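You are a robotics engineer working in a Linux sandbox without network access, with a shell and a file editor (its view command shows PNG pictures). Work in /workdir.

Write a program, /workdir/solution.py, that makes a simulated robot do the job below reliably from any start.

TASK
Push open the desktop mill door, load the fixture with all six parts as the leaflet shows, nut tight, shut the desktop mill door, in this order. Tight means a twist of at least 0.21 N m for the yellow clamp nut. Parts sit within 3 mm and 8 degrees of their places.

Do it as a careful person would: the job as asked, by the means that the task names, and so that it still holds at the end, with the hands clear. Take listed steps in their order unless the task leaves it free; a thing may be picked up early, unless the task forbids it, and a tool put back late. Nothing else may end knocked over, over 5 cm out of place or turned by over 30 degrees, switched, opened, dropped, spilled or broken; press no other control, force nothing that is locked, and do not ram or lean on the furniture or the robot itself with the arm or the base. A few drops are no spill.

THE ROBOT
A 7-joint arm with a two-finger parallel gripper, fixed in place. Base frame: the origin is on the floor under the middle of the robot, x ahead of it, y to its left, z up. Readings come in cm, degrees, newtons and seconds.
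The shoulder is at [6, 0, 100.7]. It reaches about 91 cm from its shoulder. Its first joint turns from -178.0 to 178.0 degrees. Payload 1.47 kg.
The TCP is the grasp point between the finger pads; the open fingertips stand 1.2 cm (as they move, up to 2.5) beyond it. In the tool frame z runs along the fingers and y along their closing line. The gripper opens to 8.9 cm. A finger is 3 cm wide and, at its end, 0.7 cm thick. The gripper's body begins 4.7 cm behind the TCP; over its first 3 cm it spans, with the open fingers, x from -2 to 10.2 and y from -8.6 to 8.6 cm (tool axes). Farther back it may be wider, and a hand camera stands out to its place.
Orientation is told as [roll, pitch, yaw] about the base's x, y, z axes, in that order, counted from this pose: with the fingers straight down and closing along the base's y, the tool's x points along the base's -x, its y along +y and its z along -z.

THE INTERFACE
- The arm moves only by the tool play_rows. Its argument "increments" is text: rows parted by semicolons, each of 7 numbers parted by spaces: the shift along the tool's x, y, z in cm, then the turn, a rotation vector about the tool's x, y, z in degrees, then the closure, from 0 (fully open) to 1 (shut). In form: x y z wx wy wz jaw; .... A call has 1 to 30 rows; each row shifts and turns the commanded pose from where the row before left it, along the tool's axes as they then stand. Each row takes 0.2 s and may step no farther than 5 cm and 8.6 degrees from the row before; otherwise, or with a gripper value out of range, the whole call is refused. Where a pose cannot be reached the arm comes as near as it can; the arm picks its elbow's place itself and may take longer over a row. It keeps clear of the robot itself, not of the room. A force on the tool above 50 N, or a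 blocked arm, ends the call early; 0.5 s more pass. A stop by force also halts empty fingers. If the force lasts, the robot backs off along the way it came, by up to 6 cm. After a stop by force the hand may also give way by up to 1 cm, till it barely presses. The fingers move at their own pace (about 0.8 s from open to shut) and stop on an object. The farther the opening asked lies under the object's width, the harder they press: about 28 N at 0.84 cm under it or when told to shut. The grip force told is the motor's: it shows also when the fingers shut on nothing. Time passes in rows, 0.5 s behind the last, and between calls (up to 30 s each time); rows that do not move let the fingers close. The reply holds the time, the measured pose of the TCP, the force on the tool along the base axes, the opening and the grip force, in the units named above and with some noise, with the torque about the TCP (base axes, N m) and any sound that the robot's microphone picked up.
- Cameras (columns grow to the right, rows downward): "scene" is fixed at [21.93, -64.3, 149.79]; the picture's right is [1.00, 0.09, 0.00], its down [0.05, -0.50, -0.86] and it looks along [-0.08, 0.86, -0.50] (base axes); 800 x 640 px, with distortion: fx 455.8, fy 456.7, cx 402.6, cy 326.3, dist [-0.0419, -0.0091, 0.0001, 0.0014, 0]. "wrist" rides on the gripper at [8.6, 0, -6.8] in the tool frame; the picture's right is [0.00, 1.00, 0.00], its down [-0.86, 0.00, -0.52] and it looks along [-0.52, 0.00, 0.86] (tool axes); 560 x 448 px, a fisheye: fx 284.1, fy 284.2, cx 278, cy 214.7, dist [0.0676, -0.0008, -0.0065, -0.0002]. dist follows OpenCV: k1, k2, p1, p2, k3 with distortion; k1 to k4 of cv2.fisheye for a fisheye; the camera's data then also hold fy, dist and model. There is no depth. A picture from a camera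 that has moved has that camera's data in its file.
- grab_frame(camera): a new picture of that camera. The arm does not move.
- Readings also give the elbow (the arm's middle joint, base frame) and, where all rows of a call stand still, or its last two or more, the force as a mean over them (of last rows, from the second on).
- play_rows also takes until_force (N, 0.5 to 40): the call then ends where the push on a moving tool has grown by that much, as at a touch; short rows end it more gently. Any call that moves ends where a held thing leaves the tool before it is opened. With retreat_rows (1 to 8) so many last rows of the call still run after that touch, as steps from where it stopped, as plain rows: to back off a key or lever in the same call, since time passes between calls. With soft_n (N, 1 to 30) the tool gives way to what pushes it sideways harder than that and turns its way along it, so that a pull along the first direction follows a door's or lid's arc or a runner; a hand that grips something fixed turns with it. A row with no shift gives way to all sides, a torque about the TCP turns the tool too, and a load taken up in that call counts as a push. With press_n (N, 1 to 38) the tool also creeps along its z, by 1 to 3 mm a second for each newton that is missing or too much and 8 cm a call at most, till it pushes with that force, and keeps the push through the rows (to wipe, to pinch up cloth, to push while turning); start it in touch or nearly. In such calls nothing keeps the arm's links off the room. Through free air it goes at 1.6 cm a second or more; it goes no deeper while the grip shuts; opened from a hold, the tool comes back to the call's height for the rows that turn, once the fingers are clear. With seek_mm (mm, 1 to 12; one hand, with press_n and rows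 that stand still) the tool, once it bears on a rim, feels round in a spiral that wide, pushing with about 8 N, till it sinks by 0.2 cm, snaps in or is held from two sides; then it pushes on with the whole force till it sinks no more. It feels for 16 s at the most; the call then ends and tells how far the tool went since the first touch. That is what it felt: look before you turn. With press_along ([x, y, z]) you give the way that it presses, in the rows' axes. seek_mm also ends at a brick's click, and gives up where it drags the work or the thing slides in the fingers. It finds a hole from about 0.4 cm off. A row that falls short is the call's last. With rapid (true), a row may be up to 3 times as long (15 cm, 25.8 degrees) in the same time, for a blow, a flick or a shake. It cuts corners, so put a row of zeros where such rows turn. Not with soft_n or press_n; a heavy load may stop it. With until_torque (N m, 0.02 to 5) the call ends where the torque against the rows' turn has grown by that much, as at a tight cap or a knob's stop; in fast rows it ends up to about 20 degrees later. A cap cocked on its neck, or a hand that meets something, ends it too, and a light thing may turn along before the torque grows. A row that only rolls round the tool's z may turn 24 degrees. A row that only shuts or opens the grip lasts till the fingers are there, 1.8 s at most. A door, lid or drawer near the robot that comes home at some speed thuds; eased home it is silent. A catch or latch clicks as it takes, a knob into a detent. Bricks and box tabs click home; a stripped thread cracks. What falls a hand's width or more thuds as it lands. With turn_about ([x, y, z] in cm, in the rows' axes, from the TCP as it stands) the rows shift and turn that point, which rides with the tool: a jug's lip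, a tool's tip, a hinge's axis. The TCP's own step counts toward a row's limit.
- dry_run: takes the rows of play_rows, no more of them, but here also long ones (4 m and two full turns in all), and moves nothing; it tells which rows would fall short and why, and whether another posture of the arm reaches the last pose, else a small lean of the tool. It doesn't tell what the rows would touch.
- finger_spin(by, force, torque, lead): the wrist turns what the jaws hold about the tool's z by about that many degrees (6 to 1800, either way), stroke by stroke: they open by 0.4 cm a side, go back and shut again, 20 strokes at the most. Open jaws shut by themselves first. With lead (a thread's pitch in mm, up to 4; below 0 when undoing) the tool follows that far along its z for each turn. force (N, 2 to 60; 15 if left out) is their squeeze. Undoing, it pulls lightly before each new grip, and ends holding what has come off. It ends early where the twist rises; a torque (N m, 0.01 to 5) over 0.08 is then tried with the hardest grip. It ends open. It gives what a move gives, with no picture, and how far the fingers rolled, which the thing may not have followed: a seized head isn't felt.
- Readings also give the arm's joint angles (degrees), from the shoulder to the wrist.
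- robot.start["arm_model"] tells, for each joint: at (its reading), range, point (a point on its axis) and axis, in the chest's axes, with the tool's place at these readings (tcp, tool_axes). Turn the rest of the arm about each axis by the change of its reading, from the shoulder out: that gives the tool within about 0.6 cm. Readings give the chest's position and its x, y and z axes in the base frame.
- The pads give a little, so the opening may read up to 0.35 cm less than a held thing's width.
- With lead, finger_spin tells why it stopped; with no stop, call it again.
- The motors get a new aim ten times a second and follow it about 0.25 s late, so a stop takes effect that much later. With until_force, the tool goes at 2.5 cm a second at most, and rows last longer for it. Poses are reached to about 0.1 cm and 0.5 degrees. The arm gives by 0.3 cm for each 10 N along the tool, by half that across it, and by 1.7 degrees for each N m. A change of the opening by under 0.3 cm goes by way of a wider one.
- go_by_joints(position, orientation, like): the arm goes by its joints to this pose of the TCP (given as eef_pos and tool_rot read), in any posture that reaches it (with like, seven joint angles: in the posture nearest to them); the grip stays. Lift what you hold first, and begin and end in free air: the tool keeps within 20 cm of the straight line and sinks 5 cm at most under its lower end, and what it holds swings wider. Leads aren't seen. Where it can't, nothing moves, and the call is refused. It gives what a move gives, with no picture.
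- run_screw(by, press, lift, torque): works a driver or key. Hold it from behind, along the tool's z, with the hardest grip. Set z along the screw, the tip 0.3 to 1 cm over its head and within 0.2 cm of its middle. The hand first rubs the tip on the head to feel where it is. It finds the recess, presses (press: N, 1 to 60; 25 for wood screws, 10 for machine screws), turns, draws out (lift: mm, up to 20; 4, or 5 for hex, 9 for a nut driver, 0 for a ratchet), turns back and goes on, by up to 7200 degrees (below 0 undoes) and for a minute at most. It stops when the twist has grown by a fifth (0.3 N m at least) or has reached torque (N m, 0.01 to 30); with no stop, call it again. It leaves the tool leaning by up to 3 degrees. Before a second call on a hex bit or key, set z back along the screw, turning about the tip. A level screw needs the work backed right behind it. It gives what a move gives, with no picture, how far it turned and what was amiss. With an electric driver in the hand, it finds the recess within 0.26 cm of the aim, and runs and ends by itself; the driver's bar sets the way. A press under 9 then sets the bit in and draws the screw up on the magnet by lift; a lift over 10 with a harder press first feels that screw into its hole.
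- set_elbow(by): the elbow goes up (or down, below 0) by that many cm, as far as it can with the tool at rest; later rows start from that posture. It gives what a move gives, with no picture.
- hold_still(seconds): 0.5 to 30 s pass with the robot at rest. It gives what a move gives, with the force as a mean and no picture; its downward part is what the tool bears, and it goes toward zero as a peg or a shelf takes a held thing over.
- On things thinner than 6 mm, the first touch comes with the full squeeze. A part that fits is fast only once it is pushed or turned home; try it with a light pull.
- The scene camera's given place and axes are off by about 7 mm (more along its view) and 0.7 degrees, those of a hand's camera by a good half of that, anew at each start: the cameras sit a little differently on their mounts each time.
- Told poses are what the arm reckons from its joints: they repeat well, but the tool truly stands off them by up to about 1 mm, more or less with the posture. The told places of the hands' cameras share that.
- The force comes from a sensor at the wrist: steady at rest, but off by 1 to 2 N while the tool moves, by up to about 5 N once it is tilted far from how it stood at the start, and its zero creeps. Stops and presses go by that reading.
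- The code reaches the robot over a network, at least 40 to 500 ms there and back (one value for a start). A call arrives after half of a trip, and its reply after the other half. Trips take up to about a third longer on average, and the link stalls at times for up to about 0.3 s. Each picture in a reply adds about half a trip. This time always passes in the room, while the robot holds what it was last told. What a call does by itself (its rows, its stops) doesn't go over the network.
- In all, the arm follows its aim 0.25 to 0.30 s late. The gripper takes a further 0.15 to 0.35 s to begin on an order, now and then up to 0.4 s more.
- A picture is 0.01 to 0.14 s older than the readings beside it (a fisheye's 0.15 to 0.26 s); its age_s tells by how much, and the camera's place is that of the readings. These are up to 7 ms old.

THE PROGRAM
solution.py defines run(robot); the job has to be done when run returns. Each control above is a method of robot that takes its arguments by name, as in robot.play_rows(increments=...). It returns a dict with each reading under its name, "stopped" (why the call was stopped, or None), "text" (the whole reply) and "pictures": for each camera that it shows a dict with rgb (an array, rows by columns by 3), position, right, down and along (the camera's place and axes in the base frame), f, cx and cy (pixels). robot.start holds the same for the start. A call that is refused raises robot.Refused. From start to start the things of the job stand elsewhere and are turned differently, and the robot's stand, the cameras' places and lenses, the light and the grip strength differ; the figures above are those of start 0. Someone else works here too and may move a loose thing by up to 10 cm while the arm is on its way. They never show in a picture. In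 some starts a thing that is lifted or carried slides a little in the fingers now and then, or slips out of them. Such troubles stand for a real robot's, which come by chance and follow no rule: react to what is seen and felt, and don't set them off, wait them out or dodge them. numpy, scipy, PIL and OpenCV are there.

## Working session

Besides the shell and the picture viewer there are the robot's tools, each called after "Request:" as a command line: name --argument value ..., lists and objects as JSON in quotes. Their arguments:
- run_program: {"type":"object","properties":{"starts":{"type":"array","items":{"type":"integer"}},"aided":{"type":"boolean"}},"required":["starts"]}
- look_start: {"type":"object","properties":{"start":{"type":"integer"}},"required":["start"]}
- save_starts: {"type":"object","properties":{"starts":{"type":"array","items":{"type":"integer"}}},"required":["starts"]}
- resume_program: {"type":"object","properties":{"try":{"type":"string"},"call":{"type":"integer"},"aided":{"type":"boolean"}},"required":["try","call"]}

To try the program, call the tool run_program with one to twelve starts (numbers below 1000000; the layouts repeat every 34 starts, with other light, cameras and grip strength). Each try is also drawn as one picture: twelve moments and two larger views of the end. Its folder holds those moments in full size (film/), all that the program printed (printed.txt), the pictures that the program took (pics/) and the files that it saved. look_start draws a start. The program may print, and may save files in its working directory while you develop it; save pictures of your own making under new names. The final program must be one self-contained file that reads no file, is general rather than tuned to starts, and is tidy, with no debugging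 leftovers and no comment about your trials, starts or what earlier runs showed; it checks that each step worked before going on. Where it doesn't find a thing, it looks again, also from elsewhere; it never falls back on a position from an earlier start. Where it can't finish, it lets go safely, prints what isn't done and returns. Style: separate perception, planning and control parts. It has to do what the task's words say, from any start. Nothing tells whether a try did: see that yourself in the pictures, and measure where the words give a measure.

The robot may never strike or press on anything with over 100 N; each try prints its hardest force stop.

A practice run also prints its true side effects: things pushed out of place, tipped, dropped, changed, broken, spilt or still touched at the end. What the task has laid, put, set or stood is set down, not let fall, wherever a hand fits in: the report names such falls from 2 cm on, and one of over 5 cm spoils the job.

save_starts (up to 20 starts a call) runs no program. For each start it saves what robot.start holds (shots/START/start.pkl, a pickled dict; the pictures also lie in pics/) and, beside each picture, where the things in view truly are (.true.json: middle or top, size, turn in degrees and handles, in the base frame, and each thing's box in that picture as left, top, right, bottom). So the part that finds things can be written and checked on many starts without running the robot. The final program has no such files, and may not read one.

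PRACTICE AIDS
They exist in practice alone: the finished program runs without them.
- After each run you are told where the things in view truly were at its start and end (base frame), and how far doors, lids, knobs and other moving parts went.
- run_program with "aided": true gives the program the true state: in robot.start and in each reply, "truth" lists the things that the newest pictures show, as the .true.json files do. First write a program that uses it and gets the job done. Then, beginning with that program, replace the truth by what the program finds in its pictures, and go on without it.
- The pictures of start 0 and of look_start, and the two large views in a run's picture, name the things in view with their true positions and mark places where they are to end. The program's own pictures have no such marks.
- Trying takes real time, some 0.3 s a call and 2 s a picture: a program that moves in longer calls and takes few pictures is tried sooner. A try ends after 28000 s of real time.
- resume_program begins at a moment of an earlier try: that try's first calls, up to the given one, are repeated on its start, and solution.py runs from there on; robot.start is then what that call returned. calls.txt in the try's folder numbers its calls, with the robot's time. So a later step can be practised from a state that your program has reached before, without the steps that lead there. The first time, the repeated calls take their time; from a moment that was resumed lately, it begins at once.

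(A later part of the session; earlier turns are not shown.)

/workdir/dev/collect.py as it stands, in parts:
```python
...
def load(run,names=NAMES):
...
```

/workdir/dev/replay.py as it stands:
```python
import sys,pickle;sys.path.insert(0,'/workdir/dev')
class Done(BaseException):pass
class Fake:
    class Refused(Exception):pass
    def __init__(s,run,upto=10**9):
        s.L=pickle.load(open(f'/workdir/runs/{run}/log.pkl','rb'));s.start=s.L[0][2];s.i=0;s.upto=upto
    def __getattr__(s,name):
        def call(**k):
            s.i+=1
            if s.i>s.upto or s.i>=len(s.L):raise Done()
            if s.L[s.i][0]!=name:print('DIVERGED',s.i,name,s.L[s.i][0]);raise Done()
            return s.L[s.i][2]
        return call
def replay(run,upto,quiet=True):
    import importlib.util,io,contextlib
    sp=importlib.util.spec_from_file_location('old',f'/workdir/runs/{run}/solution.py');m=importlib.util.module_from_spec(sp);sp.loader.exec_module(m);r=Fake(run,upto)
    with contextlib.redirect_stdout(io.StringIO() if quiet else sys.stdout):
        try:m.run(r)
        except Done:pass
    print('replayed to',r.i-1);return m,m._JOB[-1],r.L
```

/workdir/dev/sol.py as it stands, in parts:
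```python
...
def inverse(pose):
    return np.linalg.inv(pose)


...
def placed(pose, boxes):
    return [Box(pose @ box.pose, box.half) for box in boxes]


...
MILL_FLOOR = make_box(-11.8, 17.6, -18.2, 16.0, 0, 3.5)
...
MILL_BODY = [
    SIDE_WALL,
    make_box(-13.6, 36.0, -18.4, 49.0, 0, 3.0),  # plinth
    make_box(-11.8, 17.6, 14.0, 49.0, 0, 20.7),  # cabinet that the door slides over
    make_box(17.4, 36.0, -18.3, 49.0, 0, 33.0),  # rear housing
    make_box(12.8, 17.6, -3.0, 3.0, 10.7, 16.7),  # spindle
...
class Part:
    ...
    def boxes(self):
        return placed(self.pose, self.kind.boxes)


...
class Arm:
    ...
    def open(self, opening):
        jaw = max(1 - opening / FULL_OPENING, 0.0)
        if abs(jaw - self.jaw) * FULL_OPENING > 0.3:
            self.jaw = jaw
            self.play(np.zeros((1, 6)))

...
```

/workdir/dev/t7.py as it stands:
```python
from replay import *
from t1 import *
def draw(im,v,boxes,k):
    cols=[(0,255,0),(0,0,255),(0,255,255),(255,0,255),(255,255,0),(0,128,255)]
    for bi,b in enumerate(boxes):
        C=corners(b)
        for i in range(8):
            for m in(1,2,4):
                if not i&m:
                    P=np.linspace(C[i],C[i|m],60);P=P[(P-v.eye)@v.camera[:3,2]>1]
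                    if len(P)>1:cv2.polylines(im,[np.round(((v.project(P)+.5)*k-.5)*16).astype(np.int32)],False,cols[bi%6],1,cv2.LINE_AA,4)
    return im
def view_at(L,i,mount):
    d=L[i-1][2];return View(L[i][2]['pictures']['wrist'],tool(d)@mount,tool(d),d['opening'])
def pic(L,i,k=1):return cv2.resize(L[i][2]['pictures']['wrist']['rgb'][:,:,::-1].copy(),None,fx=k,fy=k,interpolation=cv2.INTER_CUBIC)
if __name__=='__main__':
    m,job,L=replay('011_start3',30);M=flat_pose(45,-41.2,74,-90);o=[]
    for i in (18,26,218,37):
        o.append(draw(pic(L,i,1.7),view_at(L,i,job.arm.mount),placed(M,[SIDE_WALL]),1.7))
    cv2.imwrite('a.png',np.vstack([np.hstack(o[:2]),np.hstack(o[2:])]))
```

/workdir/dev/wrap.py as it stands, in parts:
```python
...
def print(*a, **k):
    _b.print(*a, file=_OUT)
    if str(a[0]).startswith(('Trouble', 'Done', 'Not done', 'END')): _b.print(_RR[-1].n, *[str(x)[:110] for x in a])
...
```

Request:
run_program --starts '[97,110,111,112,113,114,115,116,117,118,119,120]' --aided true

```text
start 97: the program ran to its end; ended at 641 s after 250 calls; force stops 0; side effects: none; picture: runs/018_start97/film.png
truly, at the start (base frame, cm): desktop mill door middle [48.2, 39.5, 91.0], slid to 0.0 (shut 0.0, open 31.0); red stop pin middle [39.1, 4.0, 75.6], turned -100.0 degrees; red stop pin middle [33.5, 15.9, 75.6], turned -34.0 degrees; brass blank middle [58.5, 15.3, 74.9], turned 119.0 degrees; brass blank middle [46.3, 12.9, 74.9], turned -170.0 degrees; blue clamp bar middle [46.2, -10.9, 74.6], turned 24.0 degrees; yellow clamp nut middle [56.5, 5.4, 74.9], turned -59.0 degrees; stop pin holder middle [38.0, 12.5, 74.8], turned -90.0 degrees
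truly, at the end (base frame, cm): desktop mill door middle [48.2, 39.5, 91.0], slid to -0.0 (shut 0.0, open 31.0); red stop pin middle [55.8, 35.7, 80.3], turned -78.0 degrees; red stop pin middle [55.8, 44.3, 80.3], turned -30.0 degrees; brass blank middle [51.3, 35.8, 80.4], turned 90.0 degrees; brass blank middle [51.1, 44.3, 80.4], turned 90.0 degrees; blue clamp bar middle [51.2, 40.0, 81.9], turned 90.0 degrees; yellow clamp nut middle [51.2, 40.0, 83.4], turned 117.0 degrees; stop pin holder middle [38.0, 12.5, 74.8], turned -90.0 degrees
truly, parts that move: desktop mill door slides from 0 (shut) to 310 (open) mm: 0 at the start, 0 to 310 on the way, -0 at the end
187 Trouble: the clamp nut is not where it was
250 Done: the fixture is loaded, the nut is tight and the door is shut.
250 END calls 250 real 480s cpu 13s

start 110: the program ran to its end; ended at 637 s after 239 calls; force stops 0; side effects: none; picture: runs/018_start110/film.png
truly, at the start (base frame, cm): desktop mill door middle [53.2, 44.5, 91.0], slid to 0.0 (shut 0.0, open 31.0); red stop pin middle [46.3, -1.6, 75.6], turned 58.0 degrees; red stop pin middle [48.9, 14.3, 75.6], turned -133.0 degrees; brass blank middle [57.9, 9.4, 74.9], turned 25.0 degrees; brass blank middle [38.9, 37.3, 74.9], turned 34.0 degrees; blue clamp bar middle [53.0, 22.9, 74.6], turned 27.0 degrees; yellow clamp nut middle [40.0, 1.5, 74.9], turned -37.0 degrees; stop pin holder middle [43.0, 17.5, 74.8], turned -90.0 degrees
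truly, at the end (base frame, cm): desktop mill door middle [53.2, 44.5, 91.0], slid to -0.0 (shut 0.0, open 31.0); red stop pin middle [60.8, 40.7, 80.3], turned 60.0 degrees; red stop pin middle [60.8, 49.3, 80.3], turned 142.0 degrees; brass blank middle [56.2, 49.3, 80.4], turned 90.0 degrees; brass blank middle [56.2, 40.7, 80.4], turned 90.0 degrees; blue clamp bar middle [56.2, 45.1, 81.9], turned -90.0 degrees; yellow clamp nut middle [56.2, 45.0, 83.4], turned -47.0 degrees; stop pin holder middle [43.0, 17.5, 74.8], turned -90.0 degrees
truly, parts that move: desktop mill door slides from 0 (shut) to 310 (open) mm: 0 at the start, 0 to 310 on the way, -0 at the end
78 Trouble: the stop pin has left the fingers
239 Done: the fixture is loaded, the nut is tight and the door is shut.
239 END calls 239 real 474s cpu 13s

start 111: the program ran to its end; ended at 510 s after 291 calls; force stops 0; side effects: none; picture: runs/018_start111/film.png
truly, at the start (base frame, cm): desktop mill door middle [43.2, 44.5, 91.0], slid to 0.0 (shut 0.0, open 31.0); red stop pin middle [40.6, 20.5, 75.6], turned -160.0 degrees; red stop pin middle [61.5, 7.6, 75.6], turned 55.0 degrees; brass blank middle [43.8, -6.2, 74.9], turned -94.0 degrees; brass blank middle [44.3, 7.3, 74.9], turned 24.0 degrees; blue clamp bar middle [49.2, 17.6, 74.6], turned -163.0 degrees; yellow clamp nut middle [35.5, 5.7, 74.9], turned 155.0 degrees; stop pin holder middle [33.0, 17.5, 74.8], turned -90.0 degrees
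truly, at the end (base frame, cm): desktop mill door middle [43.2, 75.5, 91.0], slid to 31.0 (shut 0.0, open 31.0); red stop pin middle [50.8, 49.3, 80.3], turned 59.0 degrees; red stop pin middle [30.4, 37.4, 74.7], turned -15.0 degrees; brass blank middle [43.8, -6.2, 74.9], turned -94.0 degrees; brass blank middle [44.3, 7.3, 74.9], turned 24.0 degrees; blue clamp bar middle [49.2, 17.6, 74.6], turned -163.0 degrees; yellow clamp nut middle [35.5, 5.7, 74.9], turned 155.0 degrees; stop pin holder middle [33.0, 17.5, 74.8], turned -90.0 degrees
truly, parts that move: desktop mill door slides from 0 (shut) to 310 (open) mm: 0 at the start, 0 to 310 on the way, 310 at the end
64 Trouble: the stop pin has left the fingers
128 Trouble: no stop pin is found that can be grasped
151 Trouble: no stop pin is found that can be grasped
171 Trouble: no stop pin is found that can be grasped
189 Trouble: no stop pin is found that can be grasped
220 Trouble: no stop pin is found that can be grasped
242 Trouble: no stop pin is found that can be grasped
258 Trouble: the stop pin is not where it was
285 Trouble: no stop pin is found that can be grasped
291 Not done: placing the right stop pin, placing the left blank, placing the right blank, placing the clamp bar, 
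291 END calls 291 real 420s cpu 27s

start 112: the program ran to its end; ended at 688 s after 272 calls; force stops 0; side effects: none; picture: runs/018_start112/film.png
truly, at the start (base frame, cm): desktop mill door middle [43.2, 49.5, 91.0], slid to 0.0 (shut 0.0, open 31.0); red stop pin middle [50.7, 21.4, 75.6], turned 43.0 degrees; red stop pin middle [43.6, 12.2, 75.6], turned -172.0 degrees; brass blank middle [27.5, 35.6, 74.9], turned -125.0 degrees; brass blank middle [43.2, 25.6, 74.9], turned 97.0 degrees; blue clamp bar middle [42.2, 0.6, 74.6], turned 164.0 degrees; yellow clamp nut middle [49.5, 11.4, 74.9], turned 97.0 degrees
truly, at the end (base frame, cm): desktop mill door middle [43.2, 49.5, 91.0], slid to -0.0 (shut 0.0, open 31.0); red stop pin middle [50.8, 54.3, 80.3], turned 67.0 degrees; red stop pin middle [50.8, 45.7, 80.3], turned -161.0 degrees; brass blank middle [46.2, 54.2, 80.4], turned -90.0 degrees; brass blank middle [46.2, 45.8, 80.4], turned -90.0 degrees; blue clamp bar middle [46.2, 50.0, 81.9], turned -91.0 degrees; yellow clamp nut middle [46.2, 50.0, 83.4], turned 76.0 degrees; stop pin holder middle [33.0, 22.5, 74.8], turned -90.0 degrees
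truly, parts that move: desktop mill door slides from 0 (shut) to 310 (open) mm: 0 at the start, 0 to 310 on the way, -0 at the end
188 Trouble: the fingers did not get the clamp bar
272 Done: the fixture is loaded, the nut is tight and the door is shut.
272 END calls 272 real 541s cpu 13s

start 113: the program ran to its end; ended at 652 s after 238 calls; force stops 0; side effects: none; picture: runs/018_start113/film.png
truly, at the start (base frame, cm): desktop mill door middle [49.5, -38.2, 91.0], slid to 0.0 (shut 0.0, open 31.0); red stop pin middle [25.9, -43.7, 75.6], turned 100.0 degrees; red stop pin middle [27.5, -53.4, 75.6], turned -81.0 degrees; brass blank middle [5.9, -41.1, 74.9], turned 139.0 degrees; brass blank middle [15.3, -34.5, 74.9], turned -72.0 degrees; blue clamp bar middle [25.8, -36.1, 74.6], turned 62.0 degrees; yellow clamp nut middle [14.7, -42.2, 74.9], turned 104.0 degrees; stop pin holder middle [22.5, -28.0, 74.8], turned 180.0 degrees
truly, at the end (base frame, cm): desktop mill door middle [49.5, -38.2, 91.0], slid to -0.0 (shut 0.0, open 31.0); red stop pin middle [54.3, -45.8, 80.3], turned -4.0 degrees; red stop pin middle [45.7, -45.8, 80.3], turned -175.0 degrees; brass blank middle [54.4, -41.2, 80.4], turned 180.0 degrees; brass blank middle [45.7, -41.2, 80.4], turned 0.0 degrees; blue clamp bar middle [49.9, -41.2, 81.9], turned 0.0 degrees; yellow clamp nut middle [50.0, -41.2, 83.4], turned 90.0 degrees; stop pin holder middle [22.5, -28.0, 74.8], turned 180.0 degrees
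truly, parts that move: desktop mill door slides from 0 (shut) to 310 (open) mm: 0 at the start, 0 to 310 on the way, -0 at the end
238 Done: the fixture is loaded, the nut is tight and the door is shut.
238 END calls 238 real 504s cpu 13s

start 114: the program ran to its end; ended at 812 s after 410 calls; force stops 0; side effects: desk stop0 on the floor; picture: runs/018_start114/film.png
truly, at the start (base frame, cm): desktop mill door middle [38.2, 54.5, 91.0], slid to 0.0 (shut 0.0, open 31.0); red stop pin middle [45.7, 22.7, 75.6], turned 48.0 degrees; red stop pin middle [36.2, 16.7, 75.6], turned -70.0 degrees; brass blank middle [43.6, 33.1, 74.9], turned 94.0 degrees; brass blank middle [35.8, 25.1, 74.9], turned 154.0 degrees; blue clamp bar middle [38.0, 11.2, 74.6], turned 11.0 degrees; yellow clamp nut middle [50.9, 21.1, 74.9], turned 22.0 degrees; stop pin holder middle [28.0, 27.5, 74.8], turned -90.0 degrees
truly, at the end (base frame, cm): desktop mill door middle [38.2, 85.5, 91.0], slid to 31.0 (shut 0.0, open 31.0); red stop pin middle [45.8, 59.3, 80.3], turned -93.0 degrees; brass blank middle [43.6, 33.1, 74.9], turned 94.0 degrees; brass blank middle [35.8, 25.1, 74.9], turned 154.0 degrees; blue clamp bar middle [38.0, 11.2, 74.6], turned 11.0 degrees; yellow clamp nut middle [50.9, 21.1, 74.9], turned 22.0 degrees; stop pin holder middle [28.0, 27.5, 74.8], turned -90.0 degrees; leaflet middle [71.5, 11.3, 87.3], turned -97.0 degrees
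truly, parts that move: desktop mill door slides from 0 (shut) to 310 (open) mm: 0 at the start, 0 to 310 on the way, 310 at the end
59 Trouble: the stop pin has left the fingers
134 Trouble: no stop pin is found that can be grasped
176 Trouble: no stop pin is found that can be grasped
215 Trouble: no stop pin is found that can be grasped
252 Trouble: no stop pin is found that can be grasped
290 Trouble: no stop pin is found that can be grasped
330 Trouble: no stop pin is found that can be grasped
367 Trouble: no stop pin is found that can be grasped
406 Trouble: no stop pin is found that can be grasped
410 Not done: placing the right stop pin, placing the left blank, placing the right blank, placing the clamp bar, 
410 END calls 410 real 583s cpu 66s

start 115: the program ran to its end; ended at 636 s after 236 calls; force stops 0; side effects: none; picture: runs/018_start115/film.png
truly, at the start (base frame, cm): desktop mill door middle [20.3, 55.0, 91.0], slid to 0.0 (shut 0.0, open 31.0); red stop pin middle [47.6, 38.1, 75.6], turned 41.0 degrees; red stop pin middle [22.4, 33.4, 75.6], turned 9.0 degrees; brass blank middle [50.4, 30.1, 74.9], turned -108.0 degrees; brass blank middle [39.4, 38.9, 74.9], turned 177.0 degrees; blue clamp bar middle [56.3, 36.1, 74.6], turned 170.0 degrees; yellow clamp nut middle [40.9, 25.4, 74.9], turned 5.0 degrees; stop pin holder middle [32.2, 28.6, 74.8], turned -45.0 degrees
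truly, at the end (base frame, cm): desktop mill door middle [20.3, 55.0, 91.0], slid to -0.0 (shut 0.0, open 31.0); red stop pin middle [22.3, 63.7, 80.3], turned 67.0 degrees; red stop pin middle [28.4, 57.6, 80.3], turned 50.0 degrees; brass blank middle [19.0, 60.5, 80.4], turned -45.0 degrees; brass blank middle [25.1, 54.3, 80.4], turned 135.0 degrees; blue clamp bar middle [22.1, 57.4, 81.9], turned 135.0 degrees; yellow clamp nut middle [22.1, 57.4, 83.4], turned -6.0 degrees; stop pin holder middle [32.2, 28.6, 74.8], turned -45.0 degrees
truly, parts that move: desktop mill door slides from 0 (shut) to 310 (open) mm: 0 at the start, 0 to 310 on the way, -0 at the end
236 Done: the fixture is loaded, the nut is tight and the door is shut.
236 END calls 236 real 505s cpu 12s

start 116: the program ran to its end; ended at 671 s after 253 calls; force stops 0; side effects: none; picture: runs/018_start116/film.png
truly, at the start (base frame, cm): desktop mill door middle [38.2, 49.5, 91.0], slid to 0.0 (shut 0.0, open 31.0); red stop pin middle [22.7, 21.9, 75.6], turned 10.0 degrees; red stop pin middle [42.7, 22.3, 75.6], turned 105.0 degrees; brass blank middle [23.7, 35.2, 74.9], turned -42.0 degrees; brass blank middle [50.9, 27.8, 74.9], turned 171.0 degrees; blue clamp bar middle [48.7, 15.8, 74.6], turned -102.0 degrees; yellow clamp nut middle [41.5, 10.3, 74.9], turned 126.0 degrees
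truly, at the end (base frame, cm): desktop mill door middle [38.2, 49.5, 91.0], slid to -0.0 (shut 0.0, open 31.0); red stop pin middle [45.8, 45.7, 80.3], turned 15.0 degrees; red stop pin middle [45.8, 54.3, 80.3], turned 104.0 degrees; brass blank middle [41.2, 54.3, 80.4], turned -90.0 degrees; brass blank middle [41.2, 45.7, 80.4], turned 90.0 degrees; blue clamp bar middle [41.2, 50.1, 81.9], turned -90.0 degrees; yellow clamp nut middle [41.2, 50.0, 83.4], turned 115.0 degrees; stop pin holder middle [28.0, 22.5, 74.8], turned -90.0 degrees
truly, parts that move: desktop mill door slides from 0 (shut) to 310 (open) mm: 0 at the start, 0 to 310 on the way, -0 at the end
194 Trouble: the clamp nut is not where it was
253 Done: the fixture is loaded, the nut is tight and the door is shut.
253 END calls 253 real 535s cpu 13s

start 117: the program ran to its end; ended at 726 s after 278 calls; force stops 0; side effects: none; picture: runs/018_start117/film.png
truly, at the start (base frame, cm): desktop mill door middle [43.2, 39.5, 91.0], slid to 0.0 (shut 0.0, open 31.0); red stop pin middle [48.9, 12.7, 75.6], turned -82.0 degrees; red stop pin middle [29.4, 2.8, 75.6], turned 41.0 degrees; brass blank middle [40.6, 15.9, 74.9], turned 63.0 degrees; brass blank middle [53.1, -2.4, 74.9], turned 169.0 degrees; blue clamp bar middle [53.8, 11.3, 74.6], turned 88.0 degrees; yellow clamp nut middle [38.8, 8.5, 74.9], turned 51.0 degrees; stop pin holder middle [33.0, 12.5, 74.8], turned -90.0 degrees
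truly, at the end (base frame, cm): desktop mill door middle [43.2, 39.5, 91.0], slid to -0.0 (shut 0.0, open 31.0); red stop pin middle [50.8, 44.3, 80.3], turned -77.0 degrees; red stop pin middle [50.8, 35.7, 80.3], turned 74.0 degrees; brass blank middle [46.2, 35.7, 80.4], turned 90.0 degrees; brass blank middle [46.2, 44.3, 80.4], turned -90.0 degrees; blue clamp bar middle [46.2, 40.0, 81.9], turned -90.0 degrees; yellow clamp nut middle [46.2, 40.0, 83.4], turned 30.0 degrees; stop pin holder middle [33.0, 12.5, 74.8], turned -90.0 degrees
truly, parts that move: desktop mill door slides from 0 (shut) to 310 (open) mm: 0 at the start, 0 to 310 on the way, -0 at the end
159 Trouble: the right blank could not be put in
278 Done: the fixture is loaded, the nut is tight and the door is shut.
278 END calls 278 real 526s cpu 14s

start 118: the program ran to its end; ended at 741 s after 291 calls; force stops 0; side effects: none; picture: runs/018_start118/film.png
truly, at the start (base frame, cm): desktop mill door middle [38.2, 49.5, 91.0], slid to 0.0 (shut 0.0, open 31.0); red stop pin middle [24.4, 32.8, 75.6], turned -141.0 degrees; red stop pin middle [36.1, 22.9, 75.6], turned 37.0 degrees; brass blank middle [35.1, 15.9, 74.9], turned 167.0 degrees; brass blank middle [38.1, 4.7, 74.9], turned -175.0 degrees; blue clamp bar middle [45.3, 26.1, 74.6], turned 10.0 degrees; yellow clamp nut middle [28.1, 8.9, 74.9], turned -129.0 degrees; stop pin holder middle [28.0, 22.5, 74.8], turned -90.0 degrees; leaflet middle [69.0, 4.0, 87.3], turned -107.0 degrees
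truly, at the end (base frame, cm): desktop mill door middle [38.2, 49.5, 91.0], slid to -0.0 (shut 0.0, open 31.0); brass blank middle [41.2, 45.7, 80.4], turned -90.0 degrees; brass blank middle [41.2, 54.3, 80.4], turned -90.0 degrees; stop pin holder middle [28.0, 22.5, 74.8], turned -90.0 degrees
truly, parts that move: desktop mill door slides from 0 (shut) to 310 (open) mm: 0 at the start, 0 to 310 on the way, -0 at the end
93 Trouble: the stop pin has left the fingers
291 Done: the fixture is loaded, the nut is tight and the door is shut.
291 END calls 291 real 539s cpu 16s

start 119: the program ran to its end; ended at 674 s after 232 calls; force stops 0; side effects: none; picture: runs/018_start119/film.png
truly, at the start (base frame, cm): desktop mill door middle [49.5, -43.2, 91.0], slid to 0.0 (shut 0.0, open 31.0); red stop pin middle [28.2, -43.1, 75.6], turned -164.0 degrees; red stop pin middle [36.8, -27.6, 75.6], turned 145.0 degrees; brass blank middle [0.9, -34.2, 74.9], turned 165.0 degrees; brass blank middle [13.0, -42.7, 74.9], turned 138.0 degrees; blue clamp bar middle [21.2, -52.3, 74.6], turned 147.0 degrees; yellow clamp nut middle [11.4, -55.0, 74.9], turned 107.0 degrees; stop pin holder middle [22.5, -33.0, 74.8], turned 180.0 degrees
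truly, at the end (base frame, cm): desktop mill door middle [49.5, -43.2, 91.0], slid to -0.0 (shut 0.0, open 31.0); red stop pin middle [45.7, -50.8, 80.3], turned 64.0 degrees; red stop pin middle [54.3, -50.8, 80.3], turned 153.0 degrees; brass blank middle [45.7, -46.2, 80.4], turned 0.0 degrees; brass blank middle [54.3, -46.3, 80.4], turned 180.0 degrees; blue clamp bar middle [50.0, -46.2, 81.9], turned 0.0 degrees; stop pin holder middle [22.5, -33.0, 74.8], turned 180.0 degrees
truly, parts that move: desktop mill door slides from 0 (shut) to 310 (open) mm: 0 at the start, 0 to 310 on the way, -0 at the end
232 Done: the fixture is loaded, the nut is tight and the door is shut.
232 END calls 232 real 519s cpu 11s

start 120: the program ran to its end; ended at 603 s after 232 calls; force stops 0; side effects: none; picture: runs/018_start120/film.png
truly, at the start (base frame, cm): desktop mill door middle [48.2, 39.5, 91.0], slid to 0.0 (shut 0.0, open 31.0); red stop pin middle [65.1, 9.1, 75.6], turned 157.0 degrees; red stop pin middle [46.7, 16.4, 75.6], turned -105.0 degrees; brass blank middle [48.8, 10.7, 74.9], turned -74.0 degrees; brass blank middle [44.1, 0.6, 74.9], turned 177.0 degrees; blue clamp bar middle [47.8, -8.4, 74.6], turned -135.0 degrees; yellow clamp nut middle [38.7, -8.1, 74.9], turned 41.0 degrees; stop pin holder middle [38.0, 12.5, 74.8], turned -90.0 degrees
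truly, at the end (base frame, cm): desktop mill door middle [48.2, 39.5, 91.0], slid to -0.0 (shut 0.0, open 31.0); red stop pin middle [55.8, 44.3, 80.3], turned 171.0 degrees; brass blank middle [51.2, 35.8, 80.4], turned 90.0 degrees; brass blank middle [51.2, 44.3, 80.4], turned -90.0 degrees; blue clamp bar middle [51.2, 40.0, 81.9], turned -90.0 degrees; yellow clamp nut middle [51.2, 40.0, 83.4], turned 41.0 degrees; stop pin holder middle [38.0, 12.5, 74.8], turned -90.0 degrees
truly, parts that move: desktop mill door slides from 0 (shut) to 310 (open) mm: 0 at the start, 0 to 310 on the way, -0 at the end
232 Done: the fixture is loaded, the nut is tight and the door is shut.
232 END calls 232 real 456s cpu 12s
```

```bash
cd /workdir/runs; for s in 111:64 114:59 110:78 118:93; do r=018_start${s%:*}; n=${s#*:}; echo == $r; awk -v n=$n '$1>=n-9 && $1<=n+1 && $1 ~ /^[0-9]+$/' $r/log.txt | cut -c1-170; grep "find_parts" $r/log.txt | sed -n '1,6p' | cut -c1-220; done
```

```text
== 018_start111
55 PIC pick/look/picture
56 t89 pick/move [ 15.32 -37.31   7.43] F [-0.4, 0.4, -0.2] Tz 0.0 o 2.56 j [33, 31, -28, 106, 19, 48, -152]  
57 t92 pick/descend/move [ 15.35 -37.3    3.87] F [0.2, 0.3, 0.2] Tz -0.01 o 2.56 j [31, 34, -26, 106, 21, 44, -153]  
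58 t93 pick/squeeze/open [ 15.34 -37.31   3.87] F [0.1, 0.0, 0.0] Tz -0.01 o 1.4 j [31, 34, -26, 106, 21, 44, -153]  
59 t96 pick/rise/shift/move [ 15.38 -37.21   8.92] F [0.0, 0.1, -0.4] Tz -0.01 o 1.4 j [32, 29, -27, 105, 17, 50, -151]  
60 t99 insert/line_up/travel [ -6.11 -34.14   9.9 ] F [0.6, 0.2, -0.1] Tz 0.0 o 1.4 j [42, -10, -25, 150, -7, 39, -125]  
61 t101 insert/line_up/travel [-19.99 -27.02   9.87] F [0.6, -0.2, -0.5] Tz -0.01 o 1.4 j [52, -28, -11, 166, -8, 42, -100]  
62 t103 insert/line_up/travel [-19.98  -7.95  15.05] F [0.1, -0.2, 0.0] Tz -0.01 o 1.4 j [62, -3, 0, 134, 0, 49, -86]  
63 t105 insert/line_up/travel [-6.55 -1.59 14.09] F [0.1, -0.9, -1.3] Tz 0.0 o 0.0 j [57, 20, -5, 105, 2, 55, -106]  STOP stopped in row 8: the held thing left the tool; 
64 t106 insert/line_up/travel/check_hold/open [-6.57 -1.45 14.23] F [0.3, 0.1, 0.1] Tz 0.0 o 0.4 j [57, 20, -5, 105, 2, 55, -106]  
65 t110 survey/inspect_seats/look_round/look_at/travel [ 1.04 -2.06 18.38] F [-0.1, -0.1, -0.4] Tz -0.01 o 0.4 j [61, 27, -18, 89, 10, 66, -35]  
   > find_parts pin [ -5.7 -24.6   2.2] 0; pin [ 15.  -37.6   2.2] 0; nut [-10.8 -39.4   1.2] 0; blank [ -2.  -37.9   0.9] 0; blank [ -2.7 -51.3   0.9] 0; bar [  2.9 -27.5   0.6] 0
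   > find_parts pin [-16.   -8.2   0.7] 90
   > find_parts pin [-16.   -8.2   0.7] 90
   > find_parts pin [-16.   -8.1   0.7] 90; pin [ -5.7 -24.5   2.2] 0; nut [-10.6 -39.5   1.2] 0; blank [ -1.8 -37.8   0.9] 0; blank [ -2.4 -51.2   0.9] 0; bar [  2.9 -27.4   0.6] 0
   > find_parts pin [-16.   -8.2   0.7] 90; nut [-10.6 -39.5   1.2] 0; blank [ -1.9 -37.7   0.9] 0; blank [ -2.4 -51.2   0.9] 0; pin [ -5.7 -24.5   2.2] 0; bar [  2.9 -27.4   0.6] 0
   > find_parts pin [-15.8  -9.6   2.1] 22; blank [ -2.3 -51.3   0.9] 0; nut [-10.6 -39.4   1.2] 0; blank [ -1.9 -37.8   0.9] 0; bar [  3.  -27.3   0.6] 0
== 018_start114
51 PIC pick/look/picture
52 t88 pick/move [  4.29 -32.13   7.6 ] F [0.2, 0.0, -0.2] Tz -0.01 o 2.56 j [64, 10, -31, 135, -7, 31, -110]  
53 t91 pick/descend/move [  4.15 -32.07   4.15] F [0.2, -0.3, 0.1] Tz 0.0 o 2.56 j [62, 16, -28, 136, -4, 26, -111]  
54 t92 pick/squeeze/open [  4.14 -32.07   4.14] F [0.3, -0.2, 0.0] Tz 0.0 o 1.36 j [62, 16, -28, 136, -4, 26, -111]  
55 t95 pick/rise/shift/move [  4.16 -32.06   9.15] F [0.2, -0.1, -0.4] Tz -0.01 o 1.36 j [63, 8, -30, 135, -9, 34, -108]  
56 t98 insert/line_up/travel [-20.06 -27.07  10.09] F [0.2, 0.1, -0.7] Tz -0.01 o 1.36 j [80, -16, -13, 156, -20, 43, -67]  
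57 t100 insert/line_up/travel [-19.97  -8.92  10.01] F [0.5, 0.0, 0.0] Tz -0.01 o 1.36 j [82, 15, -7, 121, -11, 48, -66]  
58 t102 insert/line_up/travel [-8.94 -1.99 15.  ] F [-0.1, -0.1, -0.1] Tz 0.01 o 0.0 j [76, 29, -11, 92, -6, 61, -80]  STOP stopped in row 6: the held thing left the tool
59 t103 insert/line_up/travel/check_hold/open [-8.94 -1.99 15.  ] F [0.0, -0.2, -0.2] Tz 0.0 o 0.4 j [76, 29, -11, 92, -6, 61, -80]  
60 t107 survey/inspect_seats/look_round/look_at/travel [ 0.21 -1.89 17.94] F [-0.1, -0.2, -0.3] Tz -0.02 o 0.4 j [70, 38, -20, 74, 13, 71, -25]  
   > find_parts pin [ -5.1 -38.4   2.2] 0; pin [  4.5 -32.5   2.2] 0; blank [ -5.4 -30.    0.9] 0; blank [  2.5 -21.9   0.9] 0; nut [  9.8 -34.1   1.2] 0; bar [ -3.2 -44.    0.6] 0
   > find_parts 
   > find_parts 
   > find_parts pin [ -5.  -38.3   2.2] 0; blank [ -5.3 -29.9   0.9] 0; blank [  2.4 -21.9   0.9] 0; nut [  9.9 -34.    1.2] 0; bar [ -3.  -44.    0.6] 0
   > find_parts pin [ -5.  -38.4   2.2] 0; blank [ -5.3 -29.9   0.9] 0; blank [  2.5 -21.9   0.9] 0; nut [  9.9 -34.    1.2] 0; bar [ -3.1 -44.    0.6] 0
   > find_parts pin [ -5.  -38.4   2.2] 0; blank [ -5.3 -29.9   0.9] 0; blank [  2.5 -21.9   0.9] 0; nut [  9.9 -34.    1.2] 0; bar [ -3.1 -44.    0.6] 0
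== 018_start110
69 t134 pick/travel [ -9.7  -46.75   9.02] F [-0.4, 0.3, -0.4] Tz -0.01 o 1.89 j [21, 1, -23, 141, 0, 38, -138]  
70 t135 pick/travel/open [ -9.68 -46.74   9.01] F [0.0, 0.2, -0.3] Tz -0.01 o 2.56 j [21, 1, -23, 141, 0, 38, -138]  
72 PIC pick/look/picture
73 t138 pick/move [ -9.77 -46.64   7.39] F [0.0, 0.2, -0.3] Tz -0.01 o 2.56 j [20, 3, -23, 142, 2, 35, -139]  
74 t140 pick/descend/move [ -9.75 -46.68   3.89] F [-0.2, 0.4, -0.2] Tz 0.0 o 2.56 j [20, 9, -21, 143, 7, 29, -143]  
75 t142 pick/squeeze/open [ -9.75 -46.67   3.89] F [-0.2, 0.0, -0.2] Tz 0.0 o 1.34 j [20, 9, -21, 143, 7, 29, -143]  
76 t145 pick/rise/shift/move [ -9.81 -46.62   8.89] F [0.0, 0.3, -0.5] Tz -0.01 o 1.34 j [20, 1, -22, 142, 1, 38, -138]  
77 t148 insert/line_up/travel [-20.12 -27.08   9.95] F [0.2, -0.1, -0.1] Tz -0.01 o 0.0 j [38, -10, -8, 152, -3, 39, -103]  
78 t149 insert/line_up/travel/check_hold/open [-20.09 -27.11   9.95] F [0.1, 0.1, 0.0] Tz -0.01 o 0.38 j [38, -10, -8, 152, -2, 39, -103]  
79 t152 survey/look_at/travel [-20.26 -13.64  21.52] F [-0.2, -0.2, -0.3] Tz -0.01 o 0.38 j [47, -6, -1, 125, 0, 61, -118]  
   > find_parts pin [ -7.4 -30.8   2.2] 0; pin [-10.  -46.7   2.2] 0; blank [-17.1  -7.7   0.9] 0; nut [-16.3 -43.6   1.2] 0; blank [  1.7 -35.9   0.9] 0; bar [ -3.2 -22.3   0.6] 0
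   > find_parts pin [-17.4 -31.9   2.2] 0; blank [-17.2  -7.7   0.9] 0; nut [-16.1 -43.5   1.2] 0; blank [  2.  -35.6   0.9] 0; bar [ -3.1 -22.1   0.6] 0
== 018_start118
85 PIC pick/look/picture
86 t160 pick/move [-17.25 -16.92   7.66] F [-0.2, -0.7, -0.1] Tz 0.03 o 2.56 j [54, -3, 11, 149, -17, 33, -90]  
87 t163 pick/descend/move [-17.28 -16.87   4.08] F [-0.3, -0.7, 0.0] Tz 0.04 o 2.56 j [53, 4, 11, 150, -24, 26, -84]  
88 t164 pick/squeeze/open [-17.28 -16.87   4.1 ] F [0.0, -1.1, -0.4] Tz 0.03 o 1.4 j [53, 3, 11, 150, -24, 25, -84]  
89 t167 pick/rise/shift/move [-17.28 -16.91   9.12] F [0.0, -0.4, -0.4] Tz 0.02 o 1.4 j [53, -6, 12, 149, -15, 34, -92]  
90 t169 insert/line_up/travel [-18.07 -14.93   9.31] F [0.0, -0.8, 0.2] Tz 0.03 o 1.4 j [54, -3, 13, 146, -15, 36, -89]  
91 t170 insert/line_up/travel [-19.91  -8.95   9.96] F [-0.4, -0.9, -0.6] Tz 0.03 o 1.28 j [57, 5, 16, 135, -17, 40, -83]  
92 t171 insert/line_up/travel [-18.04  -8.8   10.25] F [2.7, -2.0, 0.6] Tz 0.03 o 0.0 j [55, 6, 16, 134, -18, 40, -84]  STOP stopped in row 3: the held thing left the too
93 t173 insert/line_up/travel/check_hold/open [-18.4   -8.74  10.17] F [-0.1, -1.0, -0.2] Tz 0.03 o 0.4 j [55, 6, 16, 134, -17, 40, -84]  
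94 t175 survey/look_at/travel [-20.61 -13.33  21.59] F [0.3, -0.5, -0.9] Tz 0.01 o 0.4 j [54, -14, 13, 134, 4, 60, -100]  
   > find_parts pin [-16.8 -17.2   2.2] 0; pin [ -5.2 -27.1   2.2] 0; nut [-13.2 -41.2   1.2] 0; blank [ -6.2 -34.2   0.9] 0; blank [ -3.2 -45.3   0.9] 0; bar [  4.1 -24.    0.6] 0
   > find_parts pin [-18.7  -5.9   0.7] 90; nut [-13.3 -41.1   1.2] 0; blank [ -6.3 -34.1   0.9] 0; blank [ -3.3 -45.2   0.9] 0; bar [  4.  -23.9   0.6] 0
   > find_parts pin [-18.7  -6.    0.7] 90; blank [ -6.3 -34.    0.9] 0; nut [-13.3 -41.    1.2] 0; blank [ -3.3 -45.2   0.9] 0; bar [  4.  -23.9   0.6] 0
```

View /workdir/runs/018_start114/film.png

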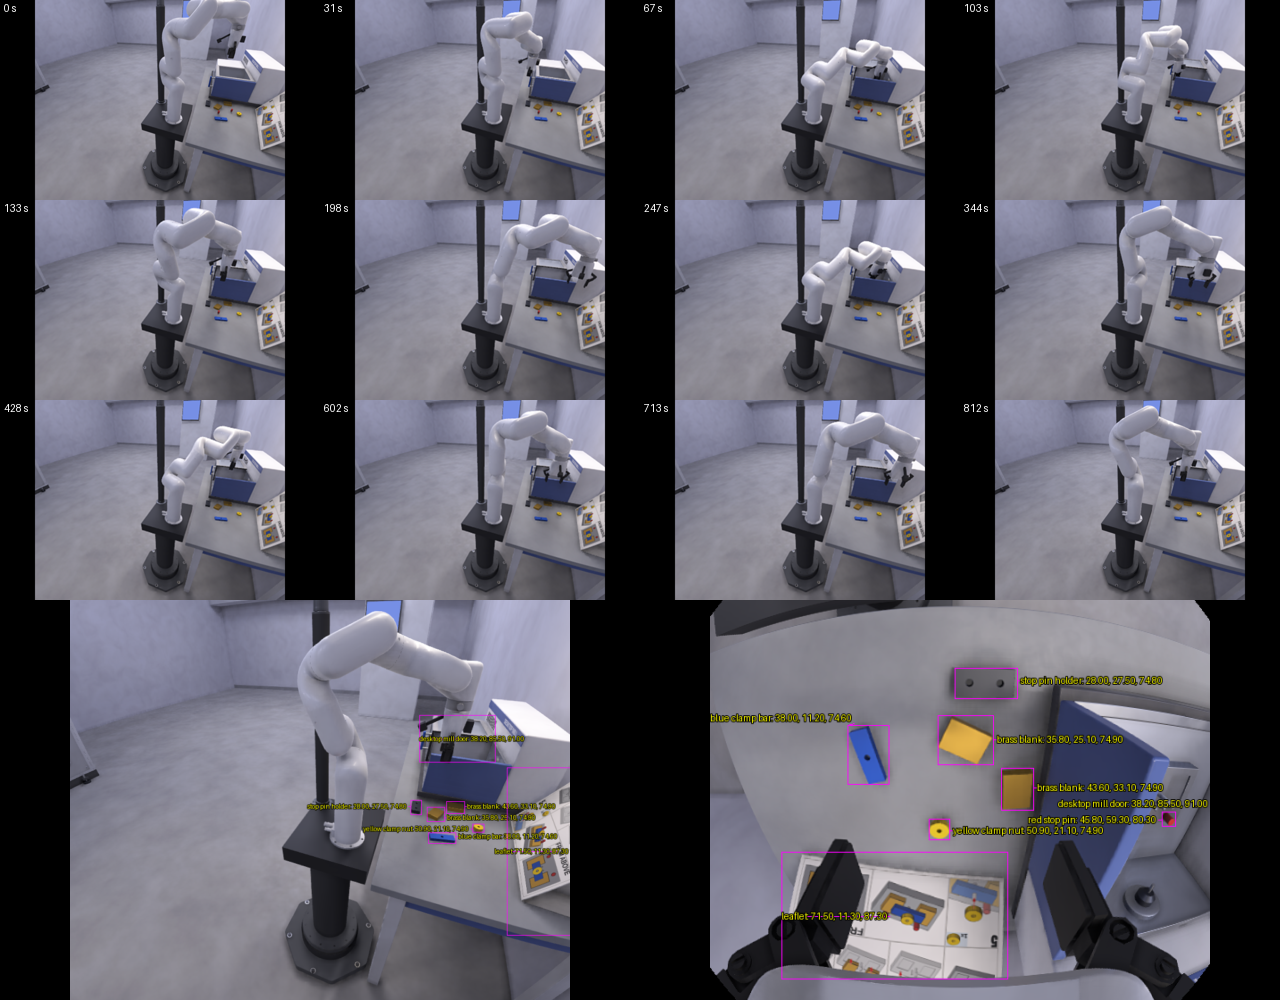

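```bash
cd /workdir/runs; for r in 012* 013* 014* 017* 018*; do f=$r/log.txt; [ -f $f ] || f=$r/printed.txt; grep -q "has left the fingers" $f && { echo "== $r"; grep -B3 "has left the fingers" $f | grep -v check_hold | cut -c1-175 | sed 's/ F \[.*Tz[^o]*/ /; s/j \[[^]]*\]//'; awk '/has left the fingers/{p=1} p&&/find_parts/{print; c++; if(c==2) exit}' $f | tail -1| cut -c1-150; }; done; cd ../dev; python - <<'E'
import pickle
L=pickle.load(open('/workdir/runs/018_start114/log.pkl','rb'))
for i in (58,59,60,61,62): print(i,L[i][0],[ (k,v) for k,v in L[i][2].items() if k in('stopped','sound','sounds','heard')], L[i][2]['text'][-200:].replace('\n',' | '))
E
```

```text
== 013_start6
82 t168 put/line_up/travel [-19.34 -15.61   9.15] o 1.39   
83 t170 put/line_up/travel [-19.98  -8.97   9.99] o 1.39   
84 t172 put/line_up/travel [-5.14 -6.25 12.17] o 0.0   STOP stopped in row 9: the held thing left the tool; the c
Trouble: the stop pin has left the fingers
--
122 t243 pick/descend/move [-10.29 -38.53   2.95] o 5.64   
123 t245 pick/squeeze/open [-10.3  -38.52   2.96] o 4.39   
124 t249 pick/rise/shift/move [-10.28 -38.46   7.92] o 0.0   STOP stopped in row 11: the held thing left the tool; t
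Trouble: the brass blank has left the fingers
   > find_parts pin [-14.5  -8.2   2.2] 0; nut [-18.3 -44.6   1.2] 0; blank [-10.  -39.1   0.9] 0; blank [  0.5 -47.8   0.9] 0; bar [ -5.3 -23.    0.6
== 014_start51
106 t228 pick/descend/move [ -3.83 -36.73   2.97] o 5.57   
107 t230 pick/squeeze/open [ -3.83 -36.7    2.98] o 4.39   
108 t233 pick/rise/shift/move [ -3.81 -36.64   7.33] o 0.0   STOP stopped in row 11: the held thing left the too
Trouble: the brass blank has left the fingers
   > find_parts 
== 014_start55
86 t165 pick/descend/move [-16.33 -17.22   4.25] o 2.56   
87 t166 pick/squeeze/open [-16.31 -17.2    4.27] o 1.4   
88 t169 pick/rise/shift/move [-16.29 -17.23   9.27] o 0.0   
Trouble: the stop pin has left the fingers
   > find_parts pin [-14.8 -17.3   2.2] 0; blank [ -7.8 -38.8   0.9] 0; blank [ -1.7 -27.9   0.9] 0; nut [ 14.  -33.    1.2] 0; bar [  2.1 -45.1   0.6
== 017_start97
53 t92 pick/squeeze/open [-17.59 -24.09   3.96] o 1.4   
54 t95 pick/rise/shift/move [-17.56 -24.13   8.89] o 0.0   STOP stopped in row 11: the held thing left the tool;
Trouble: the stop pin has left the fingers
--
79 t139 put/line_up/travel [-8.93 -2.04 14.99] o 1.33   
80 t140 put/line_up/travel [-6.93 -0.99 14.84] o 0.0   STOP stopped in row 3: the held thing left the tool; the co
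Trouble: the stop pin has left the fingers
--
136 t249 pick/squeeze/open [-11.92 -36.08   3.95] o 1.4   
137 t252 pick/rise/shift/move [-11.94 -36.13   8.03] o 0.0   STOP stopped in row 11: the held thing left the too
Trouble: the stop pin has left the fingers
   > find_parts pin [-17.5 -24.2   2.2] 0; pin [-11.9 -36.1   2.2] 0; blank [ -4.7 -27.2   0.9] 0; nut [  5.5 -34.6   1.2] 0; bar [ -4.8 -51.    0.6] 
== 018_start110
76 t145 pick/rise/shift/move [ -9.81 -46.62   8.89] o 1.34   
77 t148 insert/line_up/travel [-20.12 -27.08   9.95] o 0.0   
Trouble: the stop pin has left the fingers
   > find_parts pin [-17.4 -31.9   2.2] 0; blank [-17.2  -7.7   0.9] 0; nut [-16.1 -43.5   1.2] 0; blank [  2.  -35.6   0.9] 0; bar [ -3.1 -22.1   0.6
== 018_start111
62 t103 insert/line_up/travel [-19.98  -7.95  15.05] o 1.4   
63 t105 insert/line_up/travel [-6.55 -1.59 14.09] o 0.0   STOP stopped in row 8: the held thing left the tool; the c
Trouble: the stop pin has left the fingers
   > find_parts pin [-16.   -8.2   0.7] 90
== 018_start114
57 t100 insert/line_up/travel [-19.97  -8.92  10.01] o 1.36   
58 t102 insert/line_up/travel [-8.94 -1.99 15.  ] o 0.0   STOP stopped in row 6: the held thing left the tool; the
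Trouble: the stop pin has left the fingers
   > find_parts 
== 018_start118
91 t170 insert/line_up/travel [-19.91  -8.95   9.96] o 1.28   
92 t171 insert/line_up/travel [-18.04  -8.8   10.25] o 0.0   STOP stopped in row 3: the held thing left the tool; th
Trouble: the stop pin has left the fingers
   > find_parts pin [-18.7  -6.    0.7] 90; blank [ -6.3 -34.    0.9] 0; nut [-13.3 -41.    1.2] 0; blank [ -3.3 -45.2   0.9] 0; bar [  4.  -23.9   0.
58 play_rows [('stopped', 'stopped in row 6: the held thing left the tool; the commanded pose is now the measured one'), ('heard', 'thud')] est position: [0.0, -0.0, 100.68] | chest axes: [[1.0, 0.0, 0.0], [0.0, 1.0, 0.0], [0.0, 0.0, 1.0]] | heard: thud | stopped in row 6: the held thing left the tool; the commanded pose is now the measured one
59 play_rows [('stopped', None), ('heard', 'thud')] ] | elbow: [11.5, 17.8, 123.89] | joints allow a turn about the tool's z of: [290.0, -100.0] | chest position: [0.0, -0.0, 100.68] | chest axes: [[1.0, 0.0, 0.0], [0.0, 1.0, 0.0], [0.0, 0.0, 1.0]] | heard: thud
60 play_rows [('stopped', None)] 71.2, -25.4] | elbow: [15.2, 19.91, 120.81] | joints allow a turn about the tool's z of: [220.0, -160.0] | chest position: [0.0, -0.0, 100.68] | chest axes: [[1.0, 0.0, 0.0], [0.0, 1.0, 0.0], [0.0, 0.0, 1.0]]
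61 play_rows [('stopped', None)] 70.9, -25.7] | elbow: [15.2, 19.79, 120.91] | joints allow a turn about the tool's z of: [220.0, -160.0] | chest position: [0.0, -0.0, 100.68] | chest axes: [[1.0, 0.0, 0.0], [0.0, 1.0, 0.0], [0.0, 0.0, 1.0]]
62 hold_still [('stopped', None)] r_force: 0.1 | joint angles: [69.8, 37.6, -20.1, 73.9, 13.0, 70.9, -25.7] | elbow: [15.2, 19.79, 120.91] | chest position: [0.0, -0.0, 100.68] | chest axes: [[1.0, 0.0, 0.0], [0.0, 1.0, 0.0], [0.0, 0.0, 1.0]]
```

```bash
cd /workdir/runs; grep -n "find_parts\|Trouble\|PIC" 018_start111/log.txt | sed -n '8,70p' | cut -c1-110; ls 018_start111/pics | head -50 | tr '\n' ' '
```

```text
16:20 PIC measure_workplace/look_at/look/picture
20:25 PIC measure_workplace/look_at/look/picture
23:   > find_parts pin [ -5.7 -24.6   2.2] 0; pin [ 15.  -37.6   2.2] 0; nut [-10.8 -39.4   1.2] 0; blank [ -2
33:36 PIC open_door/slide_door/look_at/look/picture
39:42 PIC measure_fixture/look_round/look_at/look/picture
44:48 PIC measure_fixture/look_round/look_at/look/picture
53:55 PIC pick/look/picture
64:Trouble: the stop pin has left the fingers
67:68 PIC survey/inspect_seats/look_round/look_at/look/picture
69:71 PIC survey/inspect_seats/look_round/look_at/look/picture
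72:74 PIC survey/inspect_seats/look_round/look_at/look/picture
74:77 PIC survey/inspect_seats/look_round/look_at/look/picture
77:80 PIC survey/look_at/look/picture
78:   > find_parts pin [-16.   -8.2   0.7] 90
80:83 PIC survey/look_at/look/picture
81:   > find_parts pin [-16.   -8.2   0.7] 90
83:86 PIC survey/look_at/look/picture
84:   > find_parts pin [-16.   -8.1   0.7] 90; pin [ -5.7 -24.5   2.2] 0; nut [-10.6 -39.5   1.2] 0; blank [ -
87:90 PIC survey/look_round/look_at/look/picture
89:93 PIC survey/look_round/look_at/look/picture
93:98 PIC survey/look_round/look_at/look/picture
94:   > find_parts pin [-16.   -8.2   0.7] 90; nut [-10.6 -39.5   1.2] 0; blank [ -1.9 -37.7   0.9] 0; blank [
100:105 PIC pick/look/picture
116:121 PIC insert/line_up/look/picture
123:128 PIC look/picture
125:Trouble: no stop pin is found that can be grasped
133:137 PIC survey/look_at/look/picture
136:141 PIC survey/look_at/look/picture
137:   > find_parts pin [-15.8  -9.6   2.1] 22; blank [ -2.3 -51.3   0.9] 0; nut [-10.6 -39.4   1.2] 0; blank 
142:147 PIC survey/look_round/look_at/look/picture
145:151 PIC survey/look_round/look_at/look/picture
146:   > find_parts pin [-16.   -8.3   0.7] 90; nut [-10.6 -39.4   1.2] 0; blank [ -1.9 -37.8   0.9] 0; blank 
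147:Trouble: no stop pin is found that can be grasped
150:155 PIC survey/look_at/look/picture
152:158 PIC survey/look_at/look/picture
153:   > find_parts nut [-10.6 -39.4   1.2] 0; blank [ -1.9 -37.7   0.9] 0; blank [ -2.3 -51.1   0.9] 0; bar [
157:163 PIC survey/look_at/look/picture
158:   > find_parts nut [-10.6 -39.4   1.2] 0; blank [ -1.9 -37.7   0.9] 0; blank [ -2.3 -51.1   0.9] 0; bar [
160:166 PIC survey/look_round/look_at/look/picture
164:171 PIC survey/look_round/look_at/look/picture
165:   > find_parts pin [-16.   -8.2   0.7] 90; nut [-10.6 -39.3   1.2] 0; blank [ -1.9 -37.7   0.9] 0; blank 
166:Trouble: no stop pin is found that can be grasped
171:177 PIC survey/look_at/look/picture
173:180 PIC survey/look_at/look/picture
174:   > find_parts pin [-16.1  -8.    0.7] 90; nut [-10.6 -39.4   1.2] 0; blank [ -1.9 -37.7   0.9] 0; blank 
178:185 PIC survey/look_round/look_at/look/picture
181:189 PIC survey/look_round/look_at/look/picture
182:   > find_parts pin [-16.   -8.2   0.7] 90; nut [-10.6 -39.4   1.2] 0; blank [ -1.9 -37.7   0.9] 0; blank 
183:Trouble: no stop pin is found that can be grasped
194:201 PIC survey/look_at/look/picture
197:205 PIC survey/look_at/look/picture
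198:   > find_parts pin [-16.   -8.2   0.7] 90; blank [ -2.3 -51.4   0.9] 0; nut [-10.6 -39.4   1.2] 0; blank 
204:212 PIC survey/look_round/look_at/look/picture
206:215 PIC survey/look_round/look_at/look/picture
210:220 PIC survey/look_round/look_at/look/picture
211:   > find_parts pin [-15.9  -8.2   0.7] 90; nut [-10.6 -39.4   1.2] 0; blank [ -1.9 -37.8   0.9] 0; blank 
212:Trouble: no stop pin is found that can be grasped
217:226 PIC survey/look_at/look/picture
219:229 PIC survey/look_at/look/picture
220:   > find_parts nut [-10.7 -39.4   1.2] 0; blank [ -1.9 -37.7   0.9] 0; blank [ -2.3 -51.1   0.9] 0; bar [
224:234 PIC survey/look_at/look/picture
225:   > find_parts nut [-10.7 -39.4   1.2] 0; blank [ -1.9 -37.7   0.9] 0; blank [ -2.3 -51.1   0.9] 0; bar [
227:237 PIC survey/look_round/look_at/look/picture
000_scene.json 000_scene.png 000_wrist.json 000_wrist.png 001_wrist.json 001_wrist.png 002_scene.json 002_scene.png 004_wrist.json 004_wrist.png 010_wrist.json 010_wrist.png 013_wrist.json 013_wrist.png 017_wrist.json 017_wrist.png 019_wrist.json 019_wrist.png 023_wrist.json 023_wrist.png 029_wrist.json 029_wrist.png 044_wrist.json 044_wrist.png 051_wrist.json 051_wrist.png 059_wrist.json 059_wrist.png 068_wrist.json 068_wrist.png 085_wrist.json 085_wrist.png 088_wrist.json 088_wrist.png 092_wrist.json 092_wrist.png 095_wrist.json 095_wrist.png 099_wrist.json 099_wrist.png 102_wrist.json 102_wrist.png 106_wrist.json 106_wrist.png 110_wrist.json 110_wrist.png 114_wrist.json 114_wrist.png 120_wrist.json 120_wrist.png 
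```

```bash
cd /workdir/dev; export OMP_NUM_THREADS=1 OPENBLAS_NUM_THREADS=1; cat > t23.py <<'E'
from t7 import *
m,job,L=replay('018_start111',128);sc=job.scene;o=[]
pin=[p for p in sc.loose if p.kind is m.PIN][0]
print(m.inverse(sc.mill)@pin.pose)
for i in (83,90,93,98):
    o.append(draw(pic(L,i,1.2),view_at(L,i,job.arm.mount),placed(sc.mill,[MILL_BODY[1],MILL_FLOOR])+pin.boxes(),1.2))
cv2.imwrite('a.png',np.vstack([np.hstack(o[:2]),np.hstack(o[2:])]))
E
python t23.py
```

```text
replayed to 128
[[  0.     0.97  -0.25 -15.98]
 [  0.    -0.25  -0.97  -8.23]
 [ -1.    -0.    -0.     0.7 ]
 [  0.     0.     0.     1.  ]]
```

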